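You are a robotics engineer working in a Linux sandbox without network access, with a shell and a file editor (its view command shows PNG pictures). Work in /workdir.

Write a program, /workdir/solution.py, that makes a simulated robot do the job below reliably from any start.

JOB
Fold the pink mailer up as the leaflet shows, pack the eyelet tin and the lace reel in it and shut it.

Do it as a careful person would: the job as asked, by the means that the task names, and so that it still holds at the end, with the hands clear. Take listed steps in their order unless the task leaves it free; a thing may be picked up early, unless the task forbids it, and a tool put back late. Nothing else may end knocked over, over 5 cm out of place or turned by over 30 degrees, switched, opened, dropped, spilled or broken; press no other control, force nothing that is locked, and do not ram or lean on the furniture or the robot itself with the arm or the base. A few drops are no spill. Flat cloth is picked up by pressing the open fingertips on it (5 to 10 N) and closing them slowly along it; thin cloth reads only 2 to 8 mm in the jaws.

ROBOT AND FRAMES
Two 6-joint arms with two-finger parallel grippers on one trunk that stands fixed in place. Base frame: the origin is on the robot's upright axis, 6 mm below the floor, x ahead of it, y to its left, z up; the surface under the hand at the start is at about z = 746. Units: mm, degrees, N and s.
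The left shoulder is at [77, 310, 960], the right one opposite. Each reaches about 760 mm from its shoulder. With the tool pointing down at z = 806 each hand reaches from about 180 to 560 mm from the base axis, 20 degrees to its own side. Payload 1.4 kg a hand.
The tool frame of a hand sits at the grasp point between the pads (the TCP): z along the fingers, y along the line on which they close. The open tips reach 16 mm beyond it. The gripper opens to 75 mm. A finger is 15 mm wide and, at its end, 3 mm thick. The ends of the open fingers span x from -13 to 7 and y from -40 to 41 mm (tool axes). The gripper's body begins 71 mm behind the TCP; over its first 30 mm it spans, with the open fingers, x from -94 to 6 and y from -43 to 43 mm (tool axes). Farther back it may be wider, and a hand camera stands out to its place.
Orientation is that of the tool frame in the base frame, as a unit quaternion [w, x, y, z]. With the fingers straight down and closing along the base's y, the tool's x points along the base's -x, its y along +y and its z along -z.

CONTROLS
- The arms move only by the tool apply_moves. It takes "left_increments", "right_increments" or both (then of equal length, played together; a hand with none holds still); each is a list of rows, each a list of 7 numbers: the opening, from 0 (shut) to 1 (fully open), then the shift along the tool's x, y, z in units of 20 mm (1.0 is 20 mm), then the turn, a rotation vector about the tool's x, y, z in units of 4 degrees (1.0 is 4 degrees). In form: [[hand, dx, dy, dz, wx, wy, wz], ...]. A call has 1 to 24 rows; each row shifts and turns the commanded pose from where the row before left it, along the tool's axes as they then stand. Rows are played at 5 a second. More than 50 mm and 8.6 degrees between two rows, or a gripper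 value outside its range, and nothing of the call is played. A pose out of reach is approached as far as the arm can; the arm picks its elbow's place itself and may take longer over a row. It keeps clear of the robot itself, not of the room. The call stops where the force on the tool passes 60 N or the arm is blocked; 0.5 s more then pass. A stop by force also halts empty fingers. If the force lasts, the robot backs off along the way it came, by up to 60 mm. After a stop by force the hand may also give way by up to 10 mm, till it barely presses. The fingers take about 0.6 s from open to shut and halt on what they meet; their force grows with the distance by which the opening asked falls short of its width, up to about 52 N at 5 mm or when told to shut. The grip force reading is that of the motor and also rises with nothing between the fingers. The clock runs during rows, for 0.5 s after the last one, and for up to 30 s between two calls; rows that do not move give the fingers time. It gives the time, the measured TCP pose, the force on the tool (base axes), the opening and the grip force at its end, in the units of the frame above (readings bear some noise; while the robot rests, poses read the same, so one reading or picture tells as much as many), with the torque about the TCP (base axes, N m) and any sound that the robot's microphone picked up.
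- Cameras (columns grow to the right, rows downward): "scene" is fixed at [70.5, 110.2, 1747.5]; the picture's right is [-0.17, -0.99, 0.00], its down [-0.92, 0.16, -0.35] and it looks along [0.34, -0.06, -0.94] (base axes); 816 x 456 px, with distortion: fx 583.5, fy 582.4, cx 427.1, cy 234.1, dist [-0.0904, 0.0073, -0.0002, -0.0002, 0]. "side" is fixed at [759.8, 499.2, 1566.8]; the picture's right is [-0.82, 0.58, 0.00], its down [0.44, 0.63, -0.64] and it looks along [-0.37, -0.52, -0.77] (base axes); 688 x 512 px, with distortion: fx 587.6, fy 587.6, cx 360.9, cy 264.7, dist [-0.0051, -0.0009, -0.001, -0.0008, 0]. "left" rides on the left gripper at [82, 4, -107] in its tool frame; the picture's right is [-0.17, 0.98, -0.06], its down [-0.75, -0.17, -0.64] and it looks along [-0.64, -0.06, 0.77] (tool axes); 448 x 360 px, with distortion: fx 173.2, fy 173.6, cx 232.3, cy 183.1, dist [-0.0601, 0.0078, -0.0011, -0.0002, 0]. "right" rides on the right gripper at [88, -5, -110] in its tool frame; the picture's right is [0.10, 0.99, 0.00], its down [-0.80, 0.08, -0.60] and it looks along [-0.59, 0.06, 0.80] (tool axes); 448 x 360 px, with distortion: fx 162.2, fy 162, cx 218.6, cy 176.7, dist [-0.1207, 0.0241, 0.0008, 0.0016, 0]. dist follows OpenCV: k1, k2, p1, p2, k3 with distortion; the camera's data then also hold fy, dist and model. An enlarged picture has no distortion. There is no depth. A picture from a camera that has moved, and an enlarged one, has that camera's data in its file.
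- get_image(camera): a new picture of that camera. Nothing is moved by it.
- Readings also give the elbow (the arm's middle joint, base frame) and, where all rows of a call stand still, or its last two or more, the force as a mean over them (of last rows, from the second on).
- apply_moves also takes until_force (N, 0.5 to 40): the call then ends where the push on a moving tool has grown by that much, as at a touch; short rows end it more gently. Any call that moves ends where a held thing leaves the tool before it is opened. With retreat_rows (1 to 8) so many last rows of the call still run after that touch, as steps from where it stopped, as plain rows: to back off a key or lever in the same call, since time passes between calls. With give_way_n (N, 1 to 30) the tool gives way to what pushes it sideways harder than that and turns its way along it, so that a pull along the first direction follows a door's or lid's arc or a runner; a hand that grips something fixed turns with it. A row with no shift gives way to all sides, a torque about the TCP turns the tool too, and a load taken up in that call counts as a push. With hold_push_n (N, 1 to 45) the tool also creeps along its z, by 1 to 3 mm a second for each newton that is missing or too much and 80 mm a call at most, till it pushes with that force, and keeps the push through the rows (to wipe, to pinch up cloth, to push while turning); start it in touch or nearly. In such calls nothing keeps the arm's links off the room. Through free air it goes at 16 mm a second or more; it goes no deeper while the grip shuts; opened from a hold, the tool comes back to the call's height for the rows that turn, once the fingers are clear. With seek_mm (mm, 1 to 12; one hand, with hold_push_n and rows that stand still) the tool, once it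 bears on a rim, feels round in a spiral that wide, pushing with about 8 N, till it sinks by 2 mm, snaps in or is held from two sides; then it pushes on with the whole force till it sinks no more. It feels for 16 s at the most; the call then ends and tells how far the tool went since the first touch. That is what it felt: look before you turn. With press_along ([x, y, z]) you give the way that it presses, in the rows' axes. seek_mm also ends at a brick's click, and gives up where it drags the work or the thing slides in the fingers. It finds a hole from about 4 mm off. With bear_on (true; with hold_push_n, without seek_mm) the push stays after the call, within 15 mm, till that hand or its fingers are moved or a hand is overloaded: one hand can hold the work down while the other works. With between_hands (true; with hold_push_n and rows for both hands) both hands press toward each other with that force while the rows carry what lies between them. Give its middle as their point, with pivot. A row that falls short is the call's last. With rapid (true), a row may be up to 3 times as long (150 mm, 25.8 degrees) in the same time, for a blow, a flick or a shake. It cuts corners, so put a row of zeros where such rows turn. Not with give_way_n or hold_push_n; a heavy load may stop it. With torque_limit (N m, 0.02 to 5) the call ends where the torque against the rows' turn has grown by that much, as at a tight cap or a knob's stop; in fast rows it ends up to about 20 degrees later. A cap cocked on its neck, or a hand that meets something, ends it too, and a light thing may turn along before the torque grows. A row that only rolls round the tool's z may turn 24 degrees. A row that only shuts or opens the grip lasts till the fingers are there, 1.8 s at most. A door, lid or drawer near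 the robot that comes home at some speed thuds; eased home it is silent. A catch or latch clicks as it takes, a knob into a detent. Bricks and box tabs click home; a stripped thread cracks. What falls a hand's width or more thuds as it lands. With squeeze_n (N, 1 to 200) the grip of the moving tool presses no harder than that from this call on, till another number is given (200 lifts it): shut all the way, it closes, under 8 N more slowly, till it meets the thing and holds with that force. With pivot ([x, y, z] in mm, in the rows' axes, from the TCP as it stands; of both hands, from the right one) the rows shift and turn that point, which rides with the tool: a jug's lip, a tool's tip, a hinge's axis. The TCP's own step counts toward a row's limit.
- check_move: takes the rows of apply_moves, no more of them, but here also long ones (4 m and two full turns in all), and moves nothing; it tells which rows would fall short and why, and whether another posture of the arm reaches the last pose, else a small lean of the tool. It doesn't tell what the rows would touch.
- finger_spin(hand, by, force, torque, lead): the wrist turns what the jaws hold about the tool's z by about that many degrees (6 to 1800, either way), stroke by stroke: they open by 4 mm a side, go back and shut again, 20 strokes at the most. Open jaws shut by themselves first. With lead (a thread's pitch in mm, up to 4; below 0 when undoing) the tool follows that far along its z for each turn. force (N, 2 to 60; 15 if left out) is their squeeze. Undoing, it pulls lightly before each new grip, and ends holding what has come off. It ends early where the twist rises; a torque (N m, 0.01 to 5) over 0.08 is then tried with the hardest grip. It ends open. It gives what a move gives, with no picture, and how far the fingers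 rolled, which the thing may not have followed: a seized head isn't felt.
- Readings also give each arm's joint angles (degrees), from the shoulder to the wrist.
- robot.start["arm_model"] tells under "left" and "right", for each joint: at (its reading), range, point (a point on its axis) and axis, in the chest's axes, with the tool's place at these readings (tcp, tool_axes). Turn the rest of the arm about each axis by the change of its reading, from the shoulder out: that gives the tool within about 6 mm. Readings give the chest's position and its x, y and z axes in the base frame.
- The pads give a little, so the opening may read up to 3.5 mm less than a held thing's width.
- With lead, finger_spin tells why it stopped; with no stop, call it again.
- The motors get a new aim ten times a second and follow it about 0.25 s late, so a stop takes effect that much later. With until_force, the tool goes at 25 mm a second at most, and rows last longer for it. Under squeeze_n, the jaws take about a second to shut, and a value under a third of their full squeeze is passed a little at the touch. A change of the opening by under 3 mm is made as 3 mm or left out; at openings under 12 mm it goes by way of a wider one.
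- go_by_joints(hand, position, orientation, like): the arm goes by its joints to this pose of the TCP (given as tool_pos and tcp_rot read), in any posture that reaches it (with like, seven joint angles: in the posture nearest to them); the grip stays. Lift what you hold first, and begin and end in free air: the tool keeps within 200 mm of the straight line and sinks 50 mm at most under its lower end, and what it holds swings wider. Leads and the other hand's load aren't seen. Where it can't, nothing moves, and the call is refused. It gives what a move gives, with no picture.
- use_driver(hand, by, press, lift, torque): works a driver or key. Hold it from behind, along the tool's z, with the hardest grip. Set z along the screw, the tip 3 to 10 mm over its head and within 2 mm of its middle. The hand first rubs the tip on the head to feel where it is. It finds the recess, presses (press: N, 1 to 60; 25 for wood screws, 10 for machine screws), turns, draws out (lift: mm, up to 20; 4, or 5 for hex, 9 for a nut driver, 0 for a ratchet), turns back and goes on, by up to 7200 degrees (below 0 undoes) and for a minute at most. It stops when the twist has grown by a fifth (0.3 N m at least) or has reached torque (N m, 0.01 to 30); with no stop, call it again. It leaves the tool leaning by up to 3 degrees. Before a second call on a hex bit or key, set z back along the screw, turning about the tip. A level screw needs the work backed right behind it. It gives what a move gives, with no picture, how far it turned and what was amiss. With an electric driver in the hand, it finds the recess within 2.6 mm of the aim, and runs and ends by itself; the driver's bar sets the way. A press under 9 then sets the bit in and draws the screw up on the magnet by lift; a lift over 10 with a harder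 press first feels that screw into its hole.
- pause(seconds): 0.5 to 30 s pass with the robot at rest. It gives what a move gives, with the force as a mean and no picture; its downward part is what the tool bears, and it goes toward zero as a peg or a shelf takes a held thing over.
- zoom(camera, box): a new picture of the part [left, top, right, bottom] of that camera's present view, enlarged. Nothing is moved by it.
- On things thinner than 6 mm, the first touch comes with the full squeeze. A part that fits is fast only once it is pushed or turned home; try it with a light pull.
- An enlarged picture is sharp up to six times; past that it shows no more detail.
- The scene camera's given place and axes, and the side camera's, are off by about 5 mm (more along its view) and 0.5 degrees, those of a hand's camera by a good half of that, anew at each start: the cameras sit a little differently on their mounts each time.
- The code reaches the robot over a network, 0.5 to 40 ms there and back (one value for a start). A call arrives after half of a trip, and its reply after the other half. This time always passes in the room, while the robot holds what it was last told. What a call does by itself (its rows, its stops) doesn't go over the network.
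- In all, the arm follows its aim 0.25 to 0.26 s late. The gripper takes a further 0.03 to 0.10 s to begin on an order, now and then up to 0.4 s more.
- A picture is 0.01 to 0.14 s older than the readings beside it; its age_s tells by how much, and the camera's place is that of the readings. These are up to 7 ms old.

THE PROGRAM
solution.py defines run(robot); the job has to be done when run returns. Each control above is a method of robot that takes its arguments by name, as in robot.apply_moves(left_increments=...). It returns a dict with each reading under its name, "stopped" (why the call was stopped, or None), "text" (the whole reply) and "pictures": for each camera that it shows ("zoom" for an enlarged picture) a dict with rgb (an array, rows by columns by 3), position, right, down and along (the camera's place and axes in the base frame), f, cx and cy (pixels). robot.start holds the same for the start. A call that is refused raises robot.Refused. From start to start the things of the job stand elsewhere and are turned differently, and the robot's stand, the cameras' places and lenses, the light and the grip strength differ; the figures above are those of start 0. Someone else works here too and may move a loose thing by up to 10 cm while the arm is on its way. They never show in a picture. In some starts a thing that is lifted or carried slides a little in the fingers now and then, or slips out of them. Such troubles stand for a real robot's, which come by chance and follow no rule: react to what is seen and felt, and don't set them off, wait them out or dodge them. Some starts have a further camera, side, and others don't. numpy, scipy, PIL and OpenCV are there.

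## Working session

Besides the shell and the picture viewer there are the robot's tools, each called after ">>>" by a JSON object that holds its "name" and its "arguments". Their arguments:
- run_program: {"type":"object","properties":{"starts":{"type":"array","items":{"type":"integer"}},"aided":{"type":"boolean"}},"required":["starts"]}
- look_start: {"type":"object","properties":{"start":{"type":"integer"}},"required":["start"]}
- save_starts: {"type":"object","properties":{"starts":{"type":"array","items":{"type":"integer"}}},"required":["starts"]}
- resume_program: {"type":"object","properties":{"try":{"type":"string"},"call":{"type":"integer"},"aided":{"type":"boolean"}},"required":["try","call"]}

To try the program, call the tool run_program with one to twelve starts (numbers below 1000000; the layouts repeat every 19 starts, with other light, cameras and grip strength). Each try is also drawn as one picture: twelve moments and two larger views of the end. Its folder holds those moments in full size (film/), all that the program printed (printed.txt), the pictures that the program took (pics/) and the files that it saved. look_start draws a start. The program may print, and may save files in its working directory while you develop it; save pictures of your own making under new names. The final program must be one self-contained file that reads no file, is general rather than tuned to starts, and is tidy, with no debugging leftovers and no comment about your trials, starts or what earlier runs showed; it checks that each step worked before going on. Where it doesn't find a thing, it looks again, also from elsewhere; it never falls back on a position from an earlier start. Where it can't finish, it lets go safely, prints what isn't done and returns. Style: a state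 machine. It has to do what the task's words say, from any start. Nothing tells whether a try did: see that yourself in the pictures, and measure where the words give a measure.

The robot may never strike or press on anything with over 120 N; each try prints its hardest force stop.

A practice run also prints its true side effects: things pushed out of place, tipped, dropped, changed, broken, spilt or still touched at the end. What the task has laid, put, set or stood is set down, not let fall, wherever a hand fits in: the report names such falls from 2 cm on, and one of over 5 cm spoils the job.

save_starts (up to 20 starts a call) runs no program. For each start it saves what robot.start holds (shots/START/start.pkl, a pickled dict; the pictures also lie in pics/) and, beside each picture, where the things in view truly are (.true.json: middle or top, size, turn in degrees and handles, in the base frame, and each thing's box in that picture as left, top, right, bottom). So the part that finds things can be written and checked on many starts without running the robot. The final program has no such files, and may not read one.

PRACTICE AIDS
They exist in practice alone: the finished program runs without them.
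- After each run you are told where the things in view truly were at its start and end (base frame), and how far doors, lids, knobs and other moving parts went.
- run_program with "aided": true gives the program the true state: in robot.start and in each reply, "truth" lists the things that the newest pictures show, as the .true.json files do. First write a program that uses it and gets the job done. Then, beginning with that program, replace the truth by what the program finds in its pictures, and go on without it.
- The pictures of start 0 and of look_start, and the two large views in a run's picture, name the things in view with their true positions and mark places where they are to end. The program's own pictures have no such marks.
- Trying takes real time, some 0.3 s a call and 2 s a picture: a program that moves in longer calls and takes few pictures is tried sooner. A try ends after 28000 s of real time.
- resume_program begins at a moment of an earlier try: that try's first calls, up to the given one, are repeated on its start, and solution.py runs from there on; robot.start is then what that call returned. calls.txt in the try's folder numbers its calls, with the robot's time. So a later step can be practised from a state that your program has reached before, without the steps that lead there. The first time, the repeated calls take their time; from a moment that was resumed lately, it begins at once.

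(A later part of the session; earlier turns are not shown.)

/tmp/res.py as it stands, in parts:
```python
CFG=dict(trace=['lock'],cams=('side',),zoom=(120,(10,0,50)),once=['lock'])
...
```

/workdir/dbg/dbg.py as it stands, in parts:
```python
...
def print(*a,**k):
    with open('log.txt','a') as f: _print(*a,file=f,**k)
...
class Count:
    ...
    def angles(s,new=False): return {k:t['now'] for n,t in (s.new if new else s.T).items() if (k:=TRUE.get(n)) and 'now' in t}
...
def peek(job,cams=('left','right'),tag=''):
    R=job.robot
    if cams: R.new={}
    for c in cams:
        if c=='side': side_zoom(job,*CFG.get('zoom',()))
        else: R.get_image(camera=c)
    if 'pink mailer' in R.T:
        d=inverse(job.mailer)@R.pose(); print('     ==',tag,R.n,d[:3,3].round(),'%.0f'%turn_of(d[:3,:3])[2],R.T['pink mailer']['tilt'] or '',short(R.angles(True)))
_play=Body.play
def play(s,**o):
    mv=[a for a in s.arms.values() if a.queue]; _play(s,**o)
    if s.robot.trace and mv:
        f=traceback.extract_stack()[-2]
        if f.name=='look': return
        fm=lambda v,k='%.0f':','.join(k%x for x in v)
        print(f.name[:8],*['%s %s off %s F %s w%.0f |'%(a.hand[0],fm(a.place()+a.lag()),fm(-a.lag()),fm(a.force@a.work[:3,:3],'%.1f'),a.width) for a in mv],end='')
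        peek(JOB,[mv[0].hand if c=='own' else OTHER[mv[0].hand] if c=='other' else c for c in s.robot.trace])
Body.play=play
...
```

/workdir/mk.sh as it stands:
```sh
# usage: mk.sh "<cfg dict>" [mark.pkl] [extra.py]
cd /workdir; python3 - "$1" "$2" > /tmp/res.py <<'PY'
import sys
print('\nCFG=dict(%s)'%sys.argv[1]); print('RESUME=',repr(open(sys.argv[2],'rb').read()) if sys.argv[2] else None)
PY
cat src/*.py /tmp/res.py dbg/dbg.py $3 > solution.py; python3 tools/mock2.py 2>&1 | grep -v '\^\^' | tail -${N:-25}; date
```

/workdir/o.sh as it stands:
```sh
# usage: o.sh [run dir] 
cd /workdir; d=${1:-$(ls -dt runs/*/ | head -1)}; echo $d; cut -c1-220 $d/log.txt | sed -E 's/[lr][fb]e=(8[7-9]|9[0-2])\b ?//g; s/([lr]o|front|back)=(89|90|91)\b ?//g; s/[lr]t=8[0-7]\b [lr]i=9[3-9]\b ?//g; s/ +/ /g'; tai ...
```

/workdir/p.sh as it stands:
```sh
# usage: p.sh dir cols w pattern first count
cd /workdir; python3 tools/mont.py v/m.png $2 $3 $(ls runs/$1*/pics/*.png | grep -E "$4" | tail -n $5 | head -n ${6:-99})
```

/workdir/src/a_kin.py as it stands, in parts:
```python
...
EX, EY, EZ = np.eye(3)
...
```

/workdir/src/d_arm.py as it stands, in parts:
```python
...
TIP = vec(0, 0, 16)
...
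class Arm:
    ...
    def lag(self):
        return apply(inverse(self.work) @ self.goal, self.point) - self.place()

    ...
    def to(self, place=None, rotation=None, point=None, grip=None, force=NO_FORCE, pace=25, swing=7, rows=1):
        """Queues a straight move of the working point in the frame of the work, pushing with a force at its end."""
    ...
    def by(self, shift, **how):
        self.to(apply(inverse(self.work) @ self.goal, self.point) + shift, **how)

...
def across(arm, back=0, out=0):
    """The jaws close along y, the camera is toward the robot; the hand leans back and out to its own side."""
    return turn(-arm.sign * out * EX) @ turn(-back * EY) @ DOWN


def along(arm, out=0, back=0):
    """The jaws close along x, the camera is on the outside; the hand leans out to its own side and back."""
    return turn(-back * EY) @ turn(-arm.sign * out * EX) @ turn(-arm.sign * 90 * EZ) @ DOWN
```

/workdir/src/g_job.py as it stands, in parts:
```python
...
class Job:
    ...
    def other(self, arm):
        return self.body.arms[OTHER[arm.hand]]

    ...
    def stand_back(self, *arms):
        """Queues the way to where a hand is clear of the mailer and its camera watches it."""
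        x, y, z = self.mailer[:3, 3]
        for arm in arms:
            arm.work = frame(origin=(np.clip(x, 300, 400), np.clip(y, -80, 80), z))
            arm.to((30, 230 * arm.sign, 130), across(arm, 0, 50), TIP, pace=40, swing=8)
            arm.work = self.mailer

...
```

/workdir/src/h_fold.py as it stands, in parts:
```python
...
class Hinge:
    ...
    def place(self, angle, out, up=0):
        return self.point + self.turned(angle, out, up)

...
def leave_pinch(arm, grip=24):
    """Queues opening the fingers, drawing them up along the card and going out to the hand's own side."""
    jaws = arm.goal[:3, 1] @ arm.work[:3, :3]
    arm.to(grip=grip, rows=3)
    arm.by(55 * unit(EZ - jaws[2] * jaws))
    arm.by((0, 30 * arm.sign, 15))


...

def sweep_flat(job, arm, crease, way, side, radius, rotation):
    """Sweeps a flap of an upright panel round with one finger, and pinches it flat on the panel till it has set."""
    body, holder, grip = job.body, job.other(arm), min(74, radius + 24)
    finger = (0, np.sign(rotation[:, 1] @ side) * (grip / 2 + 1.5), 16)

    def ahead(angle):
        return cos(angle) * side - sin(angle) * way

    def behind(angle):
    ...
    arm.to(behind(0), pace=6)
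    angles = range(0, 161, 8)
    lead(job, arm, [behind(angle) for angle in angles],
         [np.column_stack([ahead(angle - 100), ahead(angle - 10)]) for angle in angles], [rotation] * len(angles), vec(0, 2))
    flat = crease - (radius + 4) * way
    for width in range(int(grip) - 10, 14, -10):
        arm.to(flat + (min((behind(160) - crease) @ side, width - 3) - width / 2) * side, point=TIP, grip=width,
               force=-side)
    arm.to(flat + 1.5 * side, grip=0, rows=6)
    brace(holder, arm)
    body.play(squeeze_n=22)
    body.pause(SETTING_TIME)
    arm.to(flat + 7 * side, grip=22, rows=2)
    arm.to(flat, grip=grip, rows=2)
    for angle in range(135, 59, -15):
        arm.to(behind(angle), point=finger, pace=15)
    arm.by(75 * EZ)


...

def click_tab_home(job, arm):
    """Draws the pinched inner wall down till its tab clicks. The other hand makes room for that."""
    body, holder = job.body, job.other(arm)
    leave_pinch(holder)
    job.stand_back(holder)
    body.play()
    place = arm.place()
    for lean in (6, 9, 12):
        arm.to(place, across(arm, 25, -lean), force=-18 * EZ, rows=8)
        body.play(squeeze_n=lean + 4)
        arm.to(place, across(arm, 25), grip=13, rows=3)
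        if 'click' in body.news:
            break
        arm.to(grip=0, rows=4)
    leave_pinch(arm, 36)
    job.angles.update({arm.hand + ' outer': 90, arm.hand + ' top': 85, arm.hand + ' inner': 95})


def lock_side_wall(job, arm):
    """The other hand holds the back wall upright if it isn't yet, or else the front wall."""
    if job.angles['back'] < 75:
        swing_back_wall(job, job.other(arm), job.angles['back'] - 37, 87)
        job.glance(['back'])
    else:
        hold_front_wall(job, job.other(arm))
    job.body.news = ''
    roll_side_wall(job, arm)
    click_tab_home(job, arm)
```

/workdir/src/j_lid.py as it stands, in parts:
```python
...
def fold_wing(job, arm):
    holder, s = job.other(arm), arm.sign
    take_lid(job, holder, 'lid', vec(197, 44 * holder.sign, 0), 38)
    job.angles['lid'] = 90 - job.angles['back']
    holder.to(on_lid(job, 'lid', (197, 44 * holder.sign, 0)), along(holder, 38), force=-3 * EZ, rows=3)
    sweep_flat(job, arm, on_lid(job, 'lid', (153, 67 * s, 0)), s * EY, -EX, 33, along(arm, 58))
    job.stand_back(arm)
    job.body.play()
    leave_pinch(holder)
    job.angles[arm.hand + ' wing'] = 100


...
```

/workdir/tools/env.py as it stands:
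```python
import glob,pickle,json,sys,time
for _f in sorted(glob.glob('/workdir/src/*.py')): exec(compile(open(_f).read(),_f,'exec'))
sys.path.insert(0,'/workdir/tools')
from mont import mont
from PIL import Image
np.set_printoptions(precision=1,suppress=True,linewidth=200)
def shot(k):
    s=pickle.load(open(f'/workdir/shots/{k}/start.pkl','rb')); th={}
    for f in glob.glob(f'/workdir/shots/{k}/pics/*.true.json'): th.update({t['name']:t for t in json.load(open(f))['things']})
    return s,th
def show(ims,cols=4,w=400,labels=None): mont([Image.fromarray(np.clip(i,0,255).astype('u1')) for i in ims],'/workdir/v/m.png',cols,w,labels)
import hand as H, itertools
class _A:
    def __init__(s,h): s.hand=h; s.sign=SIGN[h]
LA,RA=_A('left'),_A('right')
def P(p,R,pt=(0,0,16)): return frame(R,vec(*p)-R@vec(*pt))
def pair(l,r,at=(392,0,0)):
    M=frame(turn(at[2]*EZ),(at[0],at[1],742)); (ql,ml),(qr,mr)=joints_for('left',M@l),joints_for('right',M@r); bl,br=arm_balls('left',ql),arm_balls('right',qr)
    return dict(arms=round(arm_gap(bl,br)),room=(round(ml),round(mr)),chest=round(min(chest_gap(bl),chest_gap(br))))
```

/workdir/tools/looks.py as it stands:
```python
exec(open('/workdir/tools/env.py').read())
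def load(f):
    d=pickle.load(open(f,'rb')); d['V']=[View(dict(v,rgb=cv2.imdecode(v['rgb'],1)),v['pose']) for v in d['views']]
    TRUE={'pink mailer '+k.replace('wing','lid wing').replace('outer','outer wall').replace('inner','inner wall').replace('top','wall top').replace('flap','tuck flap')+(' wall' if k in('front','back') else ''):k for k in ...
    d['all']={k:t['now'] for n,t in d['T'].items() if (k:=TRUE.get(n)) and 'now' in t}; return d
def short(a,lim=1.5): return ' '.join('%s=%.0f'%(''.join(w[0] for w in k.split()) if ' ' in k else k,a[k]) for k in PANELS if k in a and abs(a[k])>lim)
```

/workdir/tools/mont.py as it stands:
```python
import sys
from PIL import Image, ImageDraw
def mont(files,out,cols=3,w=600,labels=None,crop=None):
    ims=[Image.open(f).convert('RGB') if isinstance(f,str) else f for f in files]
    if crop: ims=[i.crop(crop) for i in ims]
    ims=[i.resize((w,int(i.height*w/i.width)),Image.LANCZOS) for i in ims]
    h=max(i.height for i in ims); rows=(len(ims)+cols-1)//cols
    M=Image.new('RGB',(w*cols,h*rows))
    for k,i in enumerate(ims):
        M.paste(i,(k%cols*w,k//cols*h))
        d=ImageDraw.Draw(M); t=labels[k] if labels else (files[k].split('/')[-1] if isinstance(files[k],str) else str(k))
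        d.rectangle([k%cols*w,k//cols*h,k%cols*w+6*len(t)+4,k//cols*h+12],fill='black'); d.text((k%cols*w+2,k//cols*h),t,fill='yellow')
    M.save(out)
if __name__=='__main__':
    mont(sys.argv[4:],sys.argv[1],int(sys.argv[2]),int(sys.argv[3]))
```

```bash
cd /workdir && sh o.sh | tail -11
```

```text
hold_fro l -48,40,41 off -1,-2,-4 F 0.0,0.0,-8.0 w3 | == 381 [-1. -0. 0.] 0 back=87 lt=79 li=100 ro=51 ri=42
roll_sid r -12,-26,62 off -2,-3,-1 F 0.0,1.5,-2.0 w62 | == 383 [-1. -0. 0.] 0 back=87 lt=79 li=100 ro=81 rt=61 ri=43
roll_sid r -12,-56,19 off -2,1,3 F 0.0,0.0,-0.6 w26 | == 385 [-1. -0. 0.] 0 back=87 lt=79 li=100 rt=87 ri=71
roll_sid r -12,-74,11 off -0,0,2 F 0.0,0.0,1.0 w9 | == 387 [1. 0. 1.] 0 1 back=87 lt=79 li=100 rt=65 ri=115
click_ta l 22,231,130 off -1,-1,-2 F 0.0,0.0,0.0 w24 | == 389 [-1. 3. 5.] 0 4 back=87 lt=79 li=100 rt=69 ri=111
click_ta r -13,-73,13 off -5,-5,-4 F 0.0,0.0,-18.0 w11 | == 391 [-1. -2. 0.] -1 back=87 lt=79 li=100 rt=78 ri=102
 TEXT 392 ['heard: click']
click_ta r -13,-73,13 off -4,11,-5 F 0.0,0.0,-18.0 w10 | == 393 [ 1. 15. 0.] -1 back=88 li=100 
 == look 398 [-4. -1. 0.] 4 lt=79 li=100 rt=83
MARK 398 end t=558
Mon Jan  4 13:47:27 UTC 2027
```

```bash
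cd /workdir && python3 - <<'E'
s=open('src/h_fold.py').read()
a=s.index("def click_tab_home"); b=s.index("def lock_side_wall")
s=s[:a]+'''def press_tab_home(job, arm):
    """Draws the pinched inner wall down into its slot, then presses on the wall's top till the tab has clicked."""
    body, holder, s = job.body, job.other(arm), arm.sign
    arm.to(rotation=across(arm, 25), rows=2)
    arm.to(force=-14 * EZ, rows=6)
    body.play(squeeze_n=8)
    arm.to(arm.place(), rows=2)
    leave_pinch(arm, 36)
    leave_pinch(holder)
    job.stand_back(holder)
    arm.to((-8, 85 * s, 85), along(arm, 3), TIP, 24, pace=40)
    body.play()
    arm.to((-8, 73 * s, 68))
    body.play()
    arm.by(arm.lag() * EY - 4 * EZ, force=-EZ, pace=2)
    for force in (16, 24, 32):
        arm.to(force=-force * EZ, rows=5)
        body.play()
        if 'click' in body.news:
            break
    arm.to(rows=3)
    arm.by(25 * EZ, pace=10)
    job.angles.update({arm.hand + ' outer': 90, arm.hand + ' top': 87, arm.hand + ' inner': 93})


'''+s[b:].replace("click_tab_home","press_tab_home")
s=s.replace("def sweep_flat(job, arm, crease, way, side, radius, rotation):","def sweep_flat(job, arm, crease, way, side, radius, rotation, gap=0):")
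s=s.replace("    arm.to(flat + 1.5 * side, grip=0, rows=6)","    arm.to(flat + max(gap / 2 - 2, 1.5) * side, grip=gap, rows=6)")
open('src/h_fold.py','w').write(s)
s=open('src/j_lid.py').read()
s=s.replace("-EX, 33, along(arm, 58))","-EX, 33, along(arm, 58), 13)")
open('src/j_lid.py','w').write(s)
s=open('dbg/dbg.py').read()
s=s.replace("def play(s,**o):\n","""def play(s,**o):
    f=traceback.extract_stack()[-2]; k=CFG.get('fine',{}).get(f.name)
    while k and max(len(a.queue) for a in s.arms.values())>k:
        keep={h:(a.queue[k:],a.goal,a.force) for h,a in s.arms.items()}
        for a in s.arms.values(): a.queue=a.queue[:k]
        _play(s,**o); o={}; print('  fine',*['%s %s w%.0f'%(h[0],a.place().round(),a.width) for h,a in s.arms.items()],end=''); peek(JOB,['side'])
        for h,a in s.arms.items(): a.queue=keep[h][0]
""")
open('dbg/dbg.py','w').write(s)
E
N=25 sh mk.sh "trace=['lock','wing'],cams=('side',),zoom=(120,(10,0,70)),once=['wing'],fine=dict(fold_wing=2)" runs/065_start38/mark_366.pkl
```

```text
lock the right inner wall
  warn [('lock_side_wall', 1129), ('hold_front_wall', 932), ('pinch', 713)] {'l front': -1}
  warn [('lock_side_wall', 1131), ('roll_side_wall', 1083)] {'r right inner': -1}
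  warn [('lock_side_wall', 1131), ('roll_side_wall', 1092)] {'r right front ear': -1, 'r right back ear': 2}
  warn [('lock_side_wall', 1132), ('press_tab_home', 1109)] {'r flap': -1}
fold the left wing
  warn [('fold_wing', 1156), ('take_lid', 1151), ('pinch', 713)] {'r lid': 2, 'r flap': -1}
  warn [('fold_wing', 1159), ('sweep_flat', 979), ('lead', 951)] {'l left wing': -1}
  warn [('fold_wing', 1159), ('sweep_flat', 987)] {'l flap': -1, 'l lid': -1}
end
mock time 82
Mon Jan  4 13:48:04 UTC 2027
```

```bash
cd /workdir && python3 - <<'E'
s=open('src/h_fold.py').read()
s=s.replace("""    arm.to((-8, 85 * s, 85), along(arm, 3), TIP, 24, pace=40)
    body.play()
    arm.to((-8, 73 * s, 68))""","""    arm.to((-15, 150 * s, 85), along(arm, 20, 15), TIP, 24, pace=40)
    arm.to((-8, 80 * s, 80), along(arm, 3))
    arm.to((-8, 73 * s, 68))""")
open('src/h_fold.py','w').write(s)
E
N=25 sh mk.sh "trace=['lock','wing'],cams=('side',),zoom=(120,(10,0,70)),once=['wing'],fine=dict(fold_wing=2)" runs/065_start38/mark_366.pkl
```

```text
lock the right inner wall
  warn [('lock_side_wall', 1129), ('hold_front_wall', 932), ('pinch', 713)] {'l front': -1}
  warn [('lock_side_wall', 1131), ('roll_side_wall', 1083)] {'r right inner': -1}
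  warn [('lock_side_wall', 1131), ('roll_side_wall', 1092)] {'r right front ear': -1, 'r right back ear': 2}
  warn [('look', 664)] {'r flap': -1}
fold the left wing
  warn [('fold_wing', 1156), ('take_lid', 1151), ('pinch', 713)] {'r lid': 2, 'r flap': -1}
  warn [('fold_wing', 1159), ('sweep_flat', 979), ('lead', 951)] {'l left wing': -1}
  warn [('fold_wing', 1159), ('sweep_flat', 987)] {'l flap': -1, 'l lid': -1}
end
mock time 82
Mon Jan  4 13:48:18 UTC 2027
```

>>> {"name": "resume_program", "arguments": {"try": "065_start38", "call": 366, "aided": true}}

```text
start 38: the program ran to its end; ended at 599 s after 78 calls; force stops 0; side effects: none; picture: runs/069_start38/film.png
truly, at the start (base frame, mm): pink mailer middle [334.0, -16.0, 748.0], turned -101.0 degrees; eyelet tin middle [511.0, 215.0, 754.0], turned -42.0 degrees; pink mailer inside top [338.0, -17.0, 749.0], turned -101.0 degrees; lace reel middle [435.0, -224.0, 755.0], turned 5.0 degrees; pink mailer right inner wall middle [301.0, -189.0, 748.0], turned to -0.0 degrees (shut 90.0, open 0.0); pink mailer right wall top middle [307.0, -157.0, 748.0], turned to -0.0 degrees (shut 90.0, open 0.0); pink mailer right outer wall middle [314.0, -124.0, 748.0], turned to -0.0 degrees (shut 90.0, open 0.0); pink mailer right back ear middle [393.0, -126.0, 748.0], turned to 0.0 degrees (shut 90.0, open 0.0); spacer strip middle [227.0, 436.0, 759.0], turned 12.0 degrees; board rest middle [239.0, 494.0, 752.0], turned -6.0 degrees; spacer strip middle [240.0, 534.0, 759.0], turned -12.0 degrees; pink mailer right lid wing middle [472.0, -134.0, 748.0], turned to 0.0 degrees (shut 90.0, open 0.0); spacer strip middle [237.0, 389.0, 759.0], turned 12.0 degrees; pink mailer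 right front ear middle [240.0, -96.0, 748.0], turned to -0.0 degrees (shut 90.0, open 0.0); spacer strip middle [178.0, 485.0, 755.0], turned -26.0 degrees; book back board middle [359.0, 513.0, 769.0], turned -78.0 degrees
truly, at the end (base frame, mm): pink mailer middle [385.0, -35.0, 748.0], turned -89.0 degrees; eyelet tin middle [511.0, 215.0, 754.0], turned -42.0 degrees; pink mailer inside top [389.0, -35.0, 749.0], turned -89.0 degrees; lace reel middle [459.0, -224.0, 755.0], turned 16.0 degrees; pink mailer right lid wing middle [436.0, -123.0, 856.0], turned to -0.1 degrees (shut 90.0, open 0.0); pink mailer left lid wing middle [410.0, 37.0, 856.0], turned to 78.8 degrees (shut 90.0, open 0.0); thumb nut middle [466.0, 308.0, 752.0], turned 102.0 degrees; book page middle [356.0, 318.0, 760.0], turned -78.0 degrees; pink mailer right wall top middle [387.0, -110.0, 809.0], turned to 88.7 degrees (shut 90.0, open 0.0); pink mailer left wall top middle [384.0, 40.0, 809.0], turned to 82.7 degrees (shut 90.0, open 0.0); board rest middle [316.0, 310.0, 751.0], turned -78.0 degrees; pink mailer right outer wall middle [387.0, -113.0, 779.0], turned to 89.5 degrees (shut 90.0, open 0.0); pink mailer left outer wall middle [384.0, 44.0, 779.0], turned to 89.6 degrees (shut 90.0, open 0.0); pink mailer right back ear middle [415.0, -109.0, 777.0], turned to 89.4 degrees (shut 90.0, open 0.0); pink mailer left back ear middle [411.0, 41.0, 777.0], turned to 89.5 degrees (shut 90.0, open 0.0); pink mailer right inner wall middle [387.0, -106.0, 779.0], turned to 90.7 degrees (shut 90.0, open 0.0)
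truly, parts that move: pink mailer right inner wall turns from 90 (shut) to 0 (open) degrees: -0 at the start, -0 to 103.3 on the way, 90.7 at the end; pink mailer right wall top turns from 90 (shut) to 0 (open) degrees: -0 at the start, -0 to 99 on the way, 88.7 at the end; pink mailer right outer wall turns from 90 (shut) to 0 (open) degrees: -0 at the start, -0 to 90.5 on the way, 89.5 at the end; pink mailer right back ear turns from 90 (shut) to 0 (open) degrees: 0 at the start, 0 to 172 on the way, 89.4 at the end; pink mailer right lid wing turns from 90 (shut) to 0 (open) degrees: 0 at the start, -0.1 to 0 on the way, -0.1 at the end; pink mailer right front ear turns from 90 (shut) to 0 (open) degrees: -0 at the start, -14.5 to 172 on the way, 89.4 at the end; pink mailer left inner wall turns from 90 (shut) to 0 (open) degrees: -0 at the start, -0 to 109.8 on the way, 96.6 at the end; pink mailer left wall top turns from 90 (shut) to 0 (open) degrees: -0 at the start, -0 to 92.7 on the way, 82.7 at the end
```

```bash
cd /workdir && sh o.sh | grep -v ^lead | sed 's/\.0\b//g' | head -36; sh p.sh 069 5 300 zoom 22 10
```

```text
runs/069_start38/
MARK 366 lock the right inner wall t=515
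hold_fro l -48,40,41 off 0,-0,0 F 0,0,0 w46 | == 368 [0. 0. 0.] 0 back=87 
pinch l -48,40,41 off -2,-0,-0 F 0,0,0 w3 | == 370 [-1. 1. 0.] 0 back=87 
hold_fro l -48,40,41 off -0,2,-1 F 0,0,-8 w3 | == 372 [-0. 1. 0.] 0 back=87 
roll_sid r -12,-26,62 off 1,-0,-2 F 0,1.5,-2 w62 | == 374 [-0. 1. 0.] 0 rt=88 ri=5
roll_sid r -12,-56,19 off 4,2,1 F 0,0,-0.6 w25 | == 376 [-0. 1. 0.] 0 back=87 rt=99 ri=60
roll_sid r -12,-74,13 off 5,1,0 F 0,0,1 w10 | == 378 [-0. 1. 1.] 0 1 back=87 rt=77 ri=103
 TEXT 379 ['heard: click']
press_ta r -12,-74,13 off 0,-1,-3 F 0,0,-14 w9 | == 380 [-1. -0. 0.] 0 back=88 rt=80 ri=100
press_ta l 27,230,130 off -2,2,0 F 0,0,0 w24 | r -8,-73,68 off 1,-1,-2 F 0,0,0 w23 | == 383 [ 1. -1. 0.] 1 
press_ta r -8,-72,64 off -0,-2,-4 F 0,0,-16 w23 | == 385 [ 1. -1. 1.] 1 1 rt=89 ri=91
 == look 390 [ 0. -1. 0.] 3 lt=83 rt=89 ri=91
MARK 390 fold the left wing t=551
take_lid r 53,-44,148 off 2,1,0 F 0,0,0 w60 | == 392 [0. 0. 0.] 0 lt=83 rt=89 ri=91
pinch r 53,-44,148 off 2,0,-2 F 0,0,0 w3 | == 394 [ 1. -0. 1.] 0 1 lt=83 rt=89 ri=91
sweep_fl l 69,95,104 off -1,2,1 F 0,0,0 w57 | r 50,-44,148 off 2,-1,-2 F 0,0,-3 w2 | == 396 [ 1. -0. 0.] 0 rt=89 ri=91
sweep_fl l 45,30,104 off -2,4,-2 F 0,0,0 w13 | r 50,-44,148 off -0,-1,-3 F 0,0,-3 w3 | == 412 [0. 0. 0.] 0 lw=165 rt=89
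 fine l [ 40. 33. 101.] w22 r [ 49. -45. 145.] w3 == 415 [0. 0. 0.] 0 lw=156 rt=89
 fine l [ 43. 31. 102.] w57 r [ 49. -45. 145.] w3 == 417 [0. 0. 0.] 0 lw=139 rt=89
 fine l [ 36. 47. 101.] w57 r [ 52. -45. 145.] w3 == 419 [5. 1. 0.] -1 lw=117 rt=89
 fine l [ 32. 68. 101.] w57 r [ 53. -45. 145.] w3 == 421 [5. 1. 0.] -1 lw=94 rt=89
 fine l [ 36. 87. 100.] w57 r [ 53. -45. 145.] w3 == 423 [7. 1. 0.] -1 lw=72 rt=89
 fine l [ 55. 92. 130.] w57 r [ 53. -46. 145.] w3 == 425 [ 7. -0. 0.] -1 lw=78 rt=89 ri=91
 fine l [ 54. 93. 181.] w57 r [ 53. -46. 145.] w3 == 427 [ 7. -0. 0.] -1 lw=79 lt=83 rt=89 ri=91
 fine l [ 53. 116. 172.] w57 r [ 53. -46. 145.] w3 == 429 [ 7. -1. 0.] -1 lw=79 lt=83 rt=89 ri=91
 fine l [ 49. 141. 164.] w57 r [ 53. -46. 145.] w3 == 431 [ 7. -1. 0.] -1 lw=79 lt=83 rt=89 ri=91
 fine l [ 46. 162. 155.] w57 r [ 53. -46. 145.] w3 == 433 [ 6. -1. 0.] -1 lw=79 lt=83 rt=89 ri=91
 fine l [ 43. 185. 147.] w57 r [ 53. -46. 145.] w3 == 435 [ 6. -1. 0.] -1 lw=79 lt=83 rt=89 ri=91
 fine l [ 41. 205. 139.] w57 r [ 53. -46. 145.] w3 == 437 [ 6. -1. 0.] -1 lw=79 lt=83 rt=89 ri=91
fold_win l 39,229,130 off -2,-1,1 F 0,0,0 w57 | == 439 [ 6. -1. 0.] -1 lw=79 lt=83 rt=89 ri=91
 == look 444 [ 6. -1. 0.] -1 lw=79 lt=83 rt=89 ri=91
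MARK 444 end t=599
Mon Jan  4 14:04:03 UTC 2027
```

View /workdir/v/m.png

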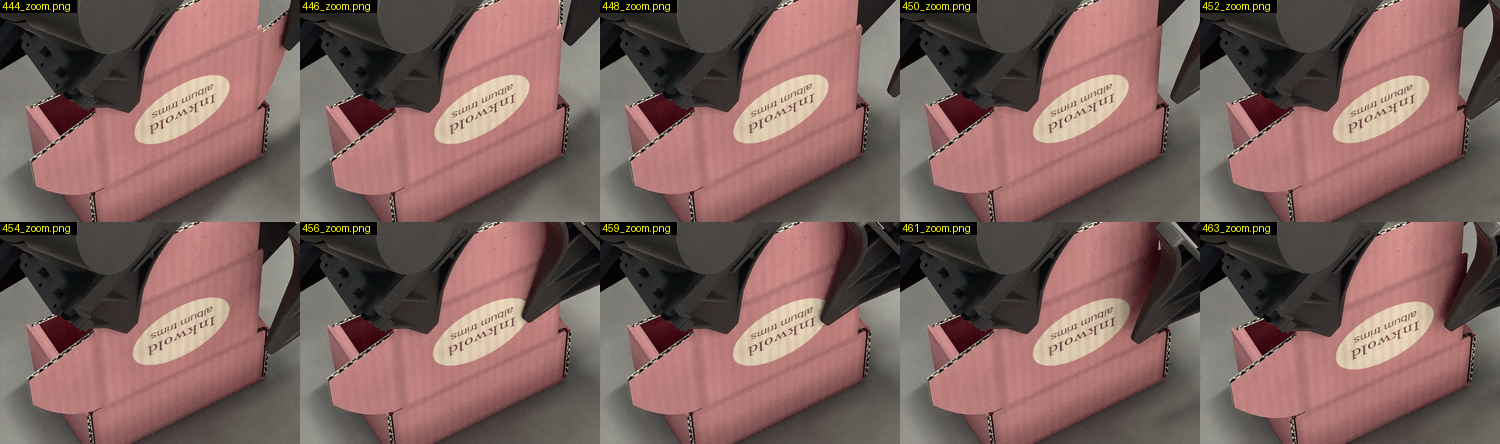

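```bash
cd /workdir
python3 - <<'E'
s=open('src/h_fold.py').read()
a=s.index("    arm.to(flat + 7 * side, grip=22"); b=s.index("    arm.by(75 * EZ)")
s=s[:a]+"""    arm.to(flat + 6 * way + 5 * side, grip=24, rows=2)
    arm.to(crease - 12 * way + 4 * side, grip=44, rows=3)
    arm.to(crease + 30 * way, pace=12)
"""+s[b:]
s=s.replace("""    arm.by(25 * EZ, pace=10)
    job.angles.update({arm.hand + ' outer': 90""","""    arm.by(15 * EZ, pace=8)
    arm.to((-15, 160 * s, 90), along(arm, 20, 15))
    job.angles.update({arm.hand + ' outer': 90""")
open('src/h_fold.py','w').write(s)
E
python3 - <<'E'
exec(open('tools/looks.py').read())
ims=[]
def chroma(rgb):
    r,g,b=cv2.split(rgb); return (r-g+1.2*np.minimum(b-g,0))/(r+g+30)
for f in ('065_start19/look_295','065_start38/look_527','065_start57/look_383'):
    d=load('runs/%s.pkl'%f); V=d['V']; v=V[0]
    g=v.rgb[...,1]; e=np.sqrt(np.maximum(cv2.cornerMinEigenVal(np.log(g+25),7),0)); print(np.median(e)*1e3,np.percentile(e,[90,99,99.8])*1e3,len(d['moved']))
    ims+=[v.rgb[:,130:690],np.dstack([128+chroma(v.rgb)*500]*3)[:,130:690],np.dstack([e*3000]*3)[:,130:690],np.dstack([128+chroma(V[1].rgb)*500]*3)]
show(ims,4,450)
E
```

```text
11.38358 [ 41.6 229.  328.8] 3
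5.7949677 [ 45.3 196.8 307.8] 1
9.008307 [ 43.8 191.6 316.7] 3
```

View /workdir/v/m.png

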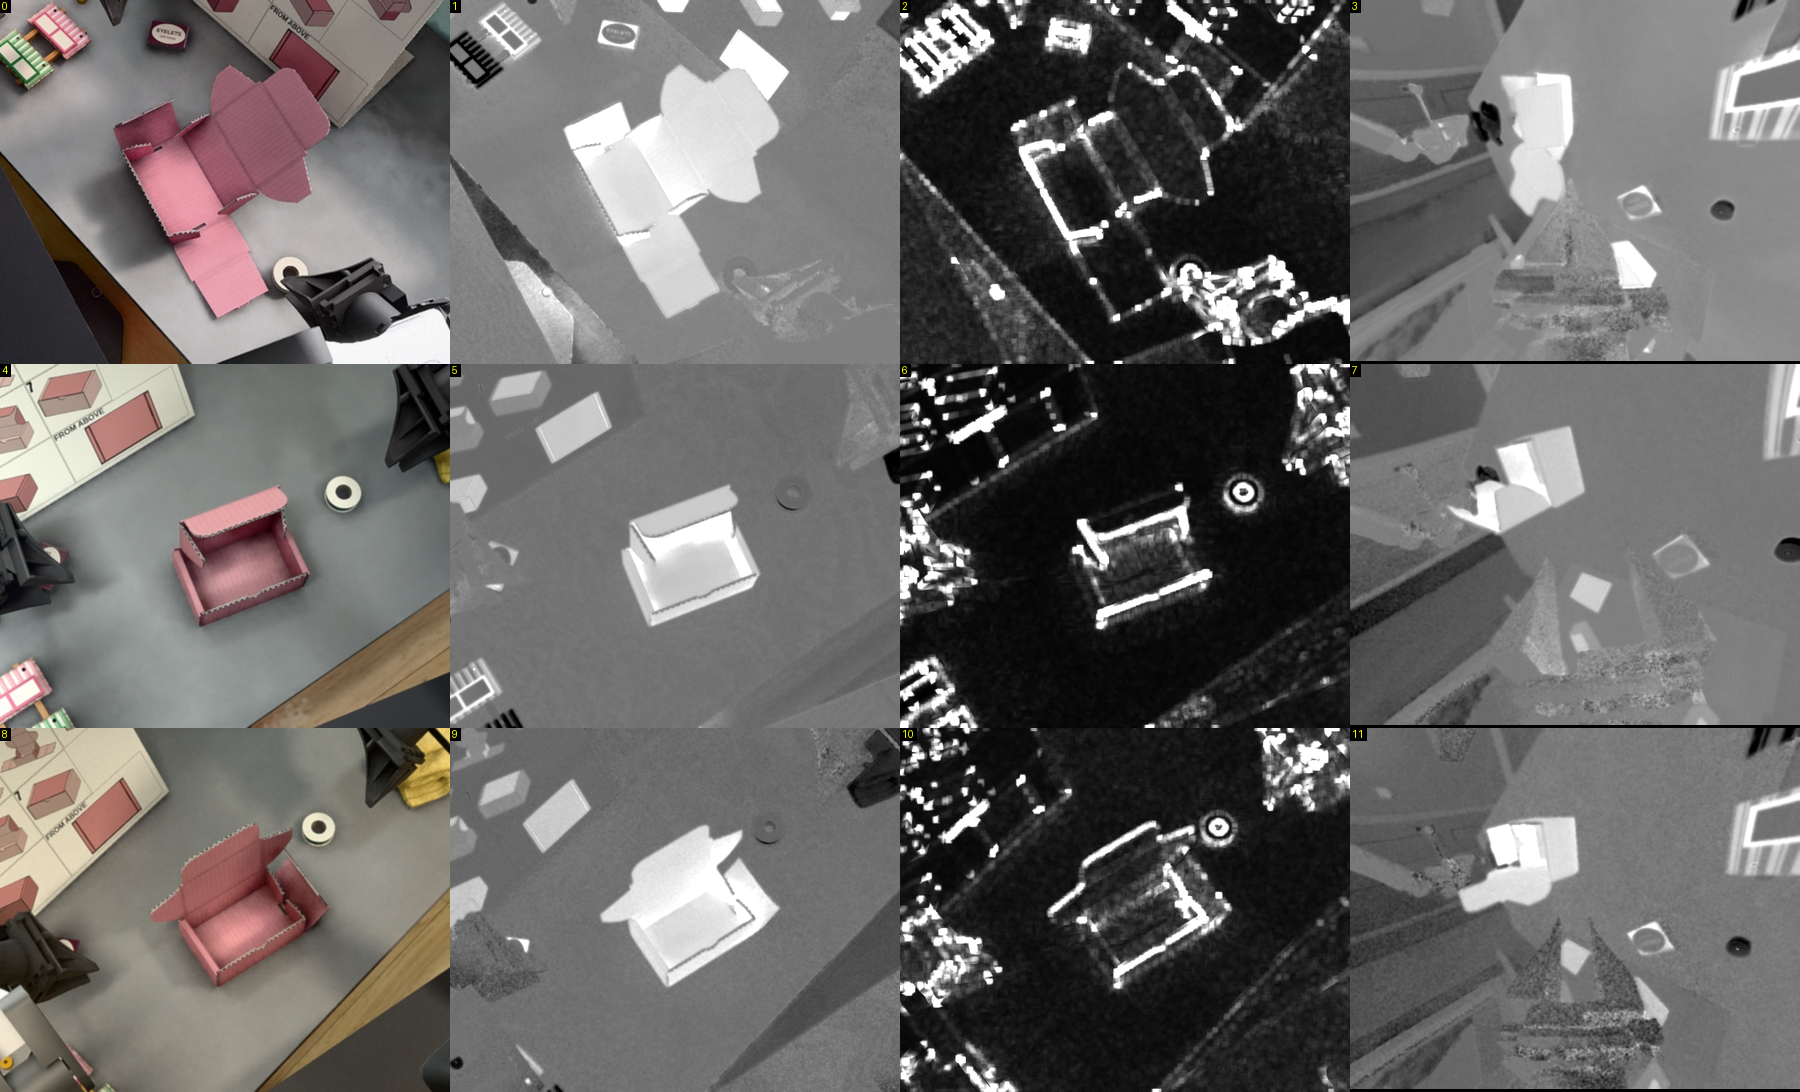

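```bash
cd /workdir; ls; ls src dbg tools x; wc -l src/* dbg/*; cat mk.sh; ls runs | tail -20
```

```text
b.sh
dbg
exp
mk.sh
o.sh
p.sh
pics
runs
s.sh
shots
solution.py
src
start0
t.sh
tools
v
x
dbg:
dbg.py

src:
a_kin.py
b_card.py
c_see.py
d_arm.py
e_cal.py
g_job.py
h_fold.py
j_lid.py
z_run.py

tools:
env.py
flatfit.py
hand.py
looks.py
mock.py
mock2.py
mont.py
t1.py
t10.py
t11.py
t12.py
t13.py
t14.py
t15.py
t2.py
t3.py
t4.py
t5.py
t6.py
t7.py
t8.py
t9.py
window.py

x:
f1.py
f2.py
l1.py
  126 src/a_kin.py
   64 src/b_card.py
  138 src/c_see.py
  215 src/d_arm.py
   76 src/e_cal.py
   67 src/g_job.py
  446 src/h_fold.py
  114 src/j_lid.py
   98 src/z_run.py
  106 dbg/dbg.py
 1450 total
# usage: mk.sh "<cfg dict>" [mark.pkl] [extra.py]
cd /workdir; python3 - "$1" "$2" > /tmp/res.py <<'PY'
import sys
print('\nCFG=dict(%s)'%sys.argv[1]); print('RESUME=',repr(open(sys.argv[2],'rb').read()) if sys.argv[2] else None)
PY
cat src/*.py /tmp/res.py dbg/dbg.py $3 > solution.py; python3 tools/mock2.py 2>&1 | grep -v '\^\^' | tail -${N:-25}; date
053_start0
054_start0
055_start0
056_start0
057_start0
058_start0
059_start0
060_start0
061_start0
062_start0
063_start0
064_start0
065_start19
065_start38
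065_start57
065_start76
066_start19
067_start19
068_start19
069_start38
```

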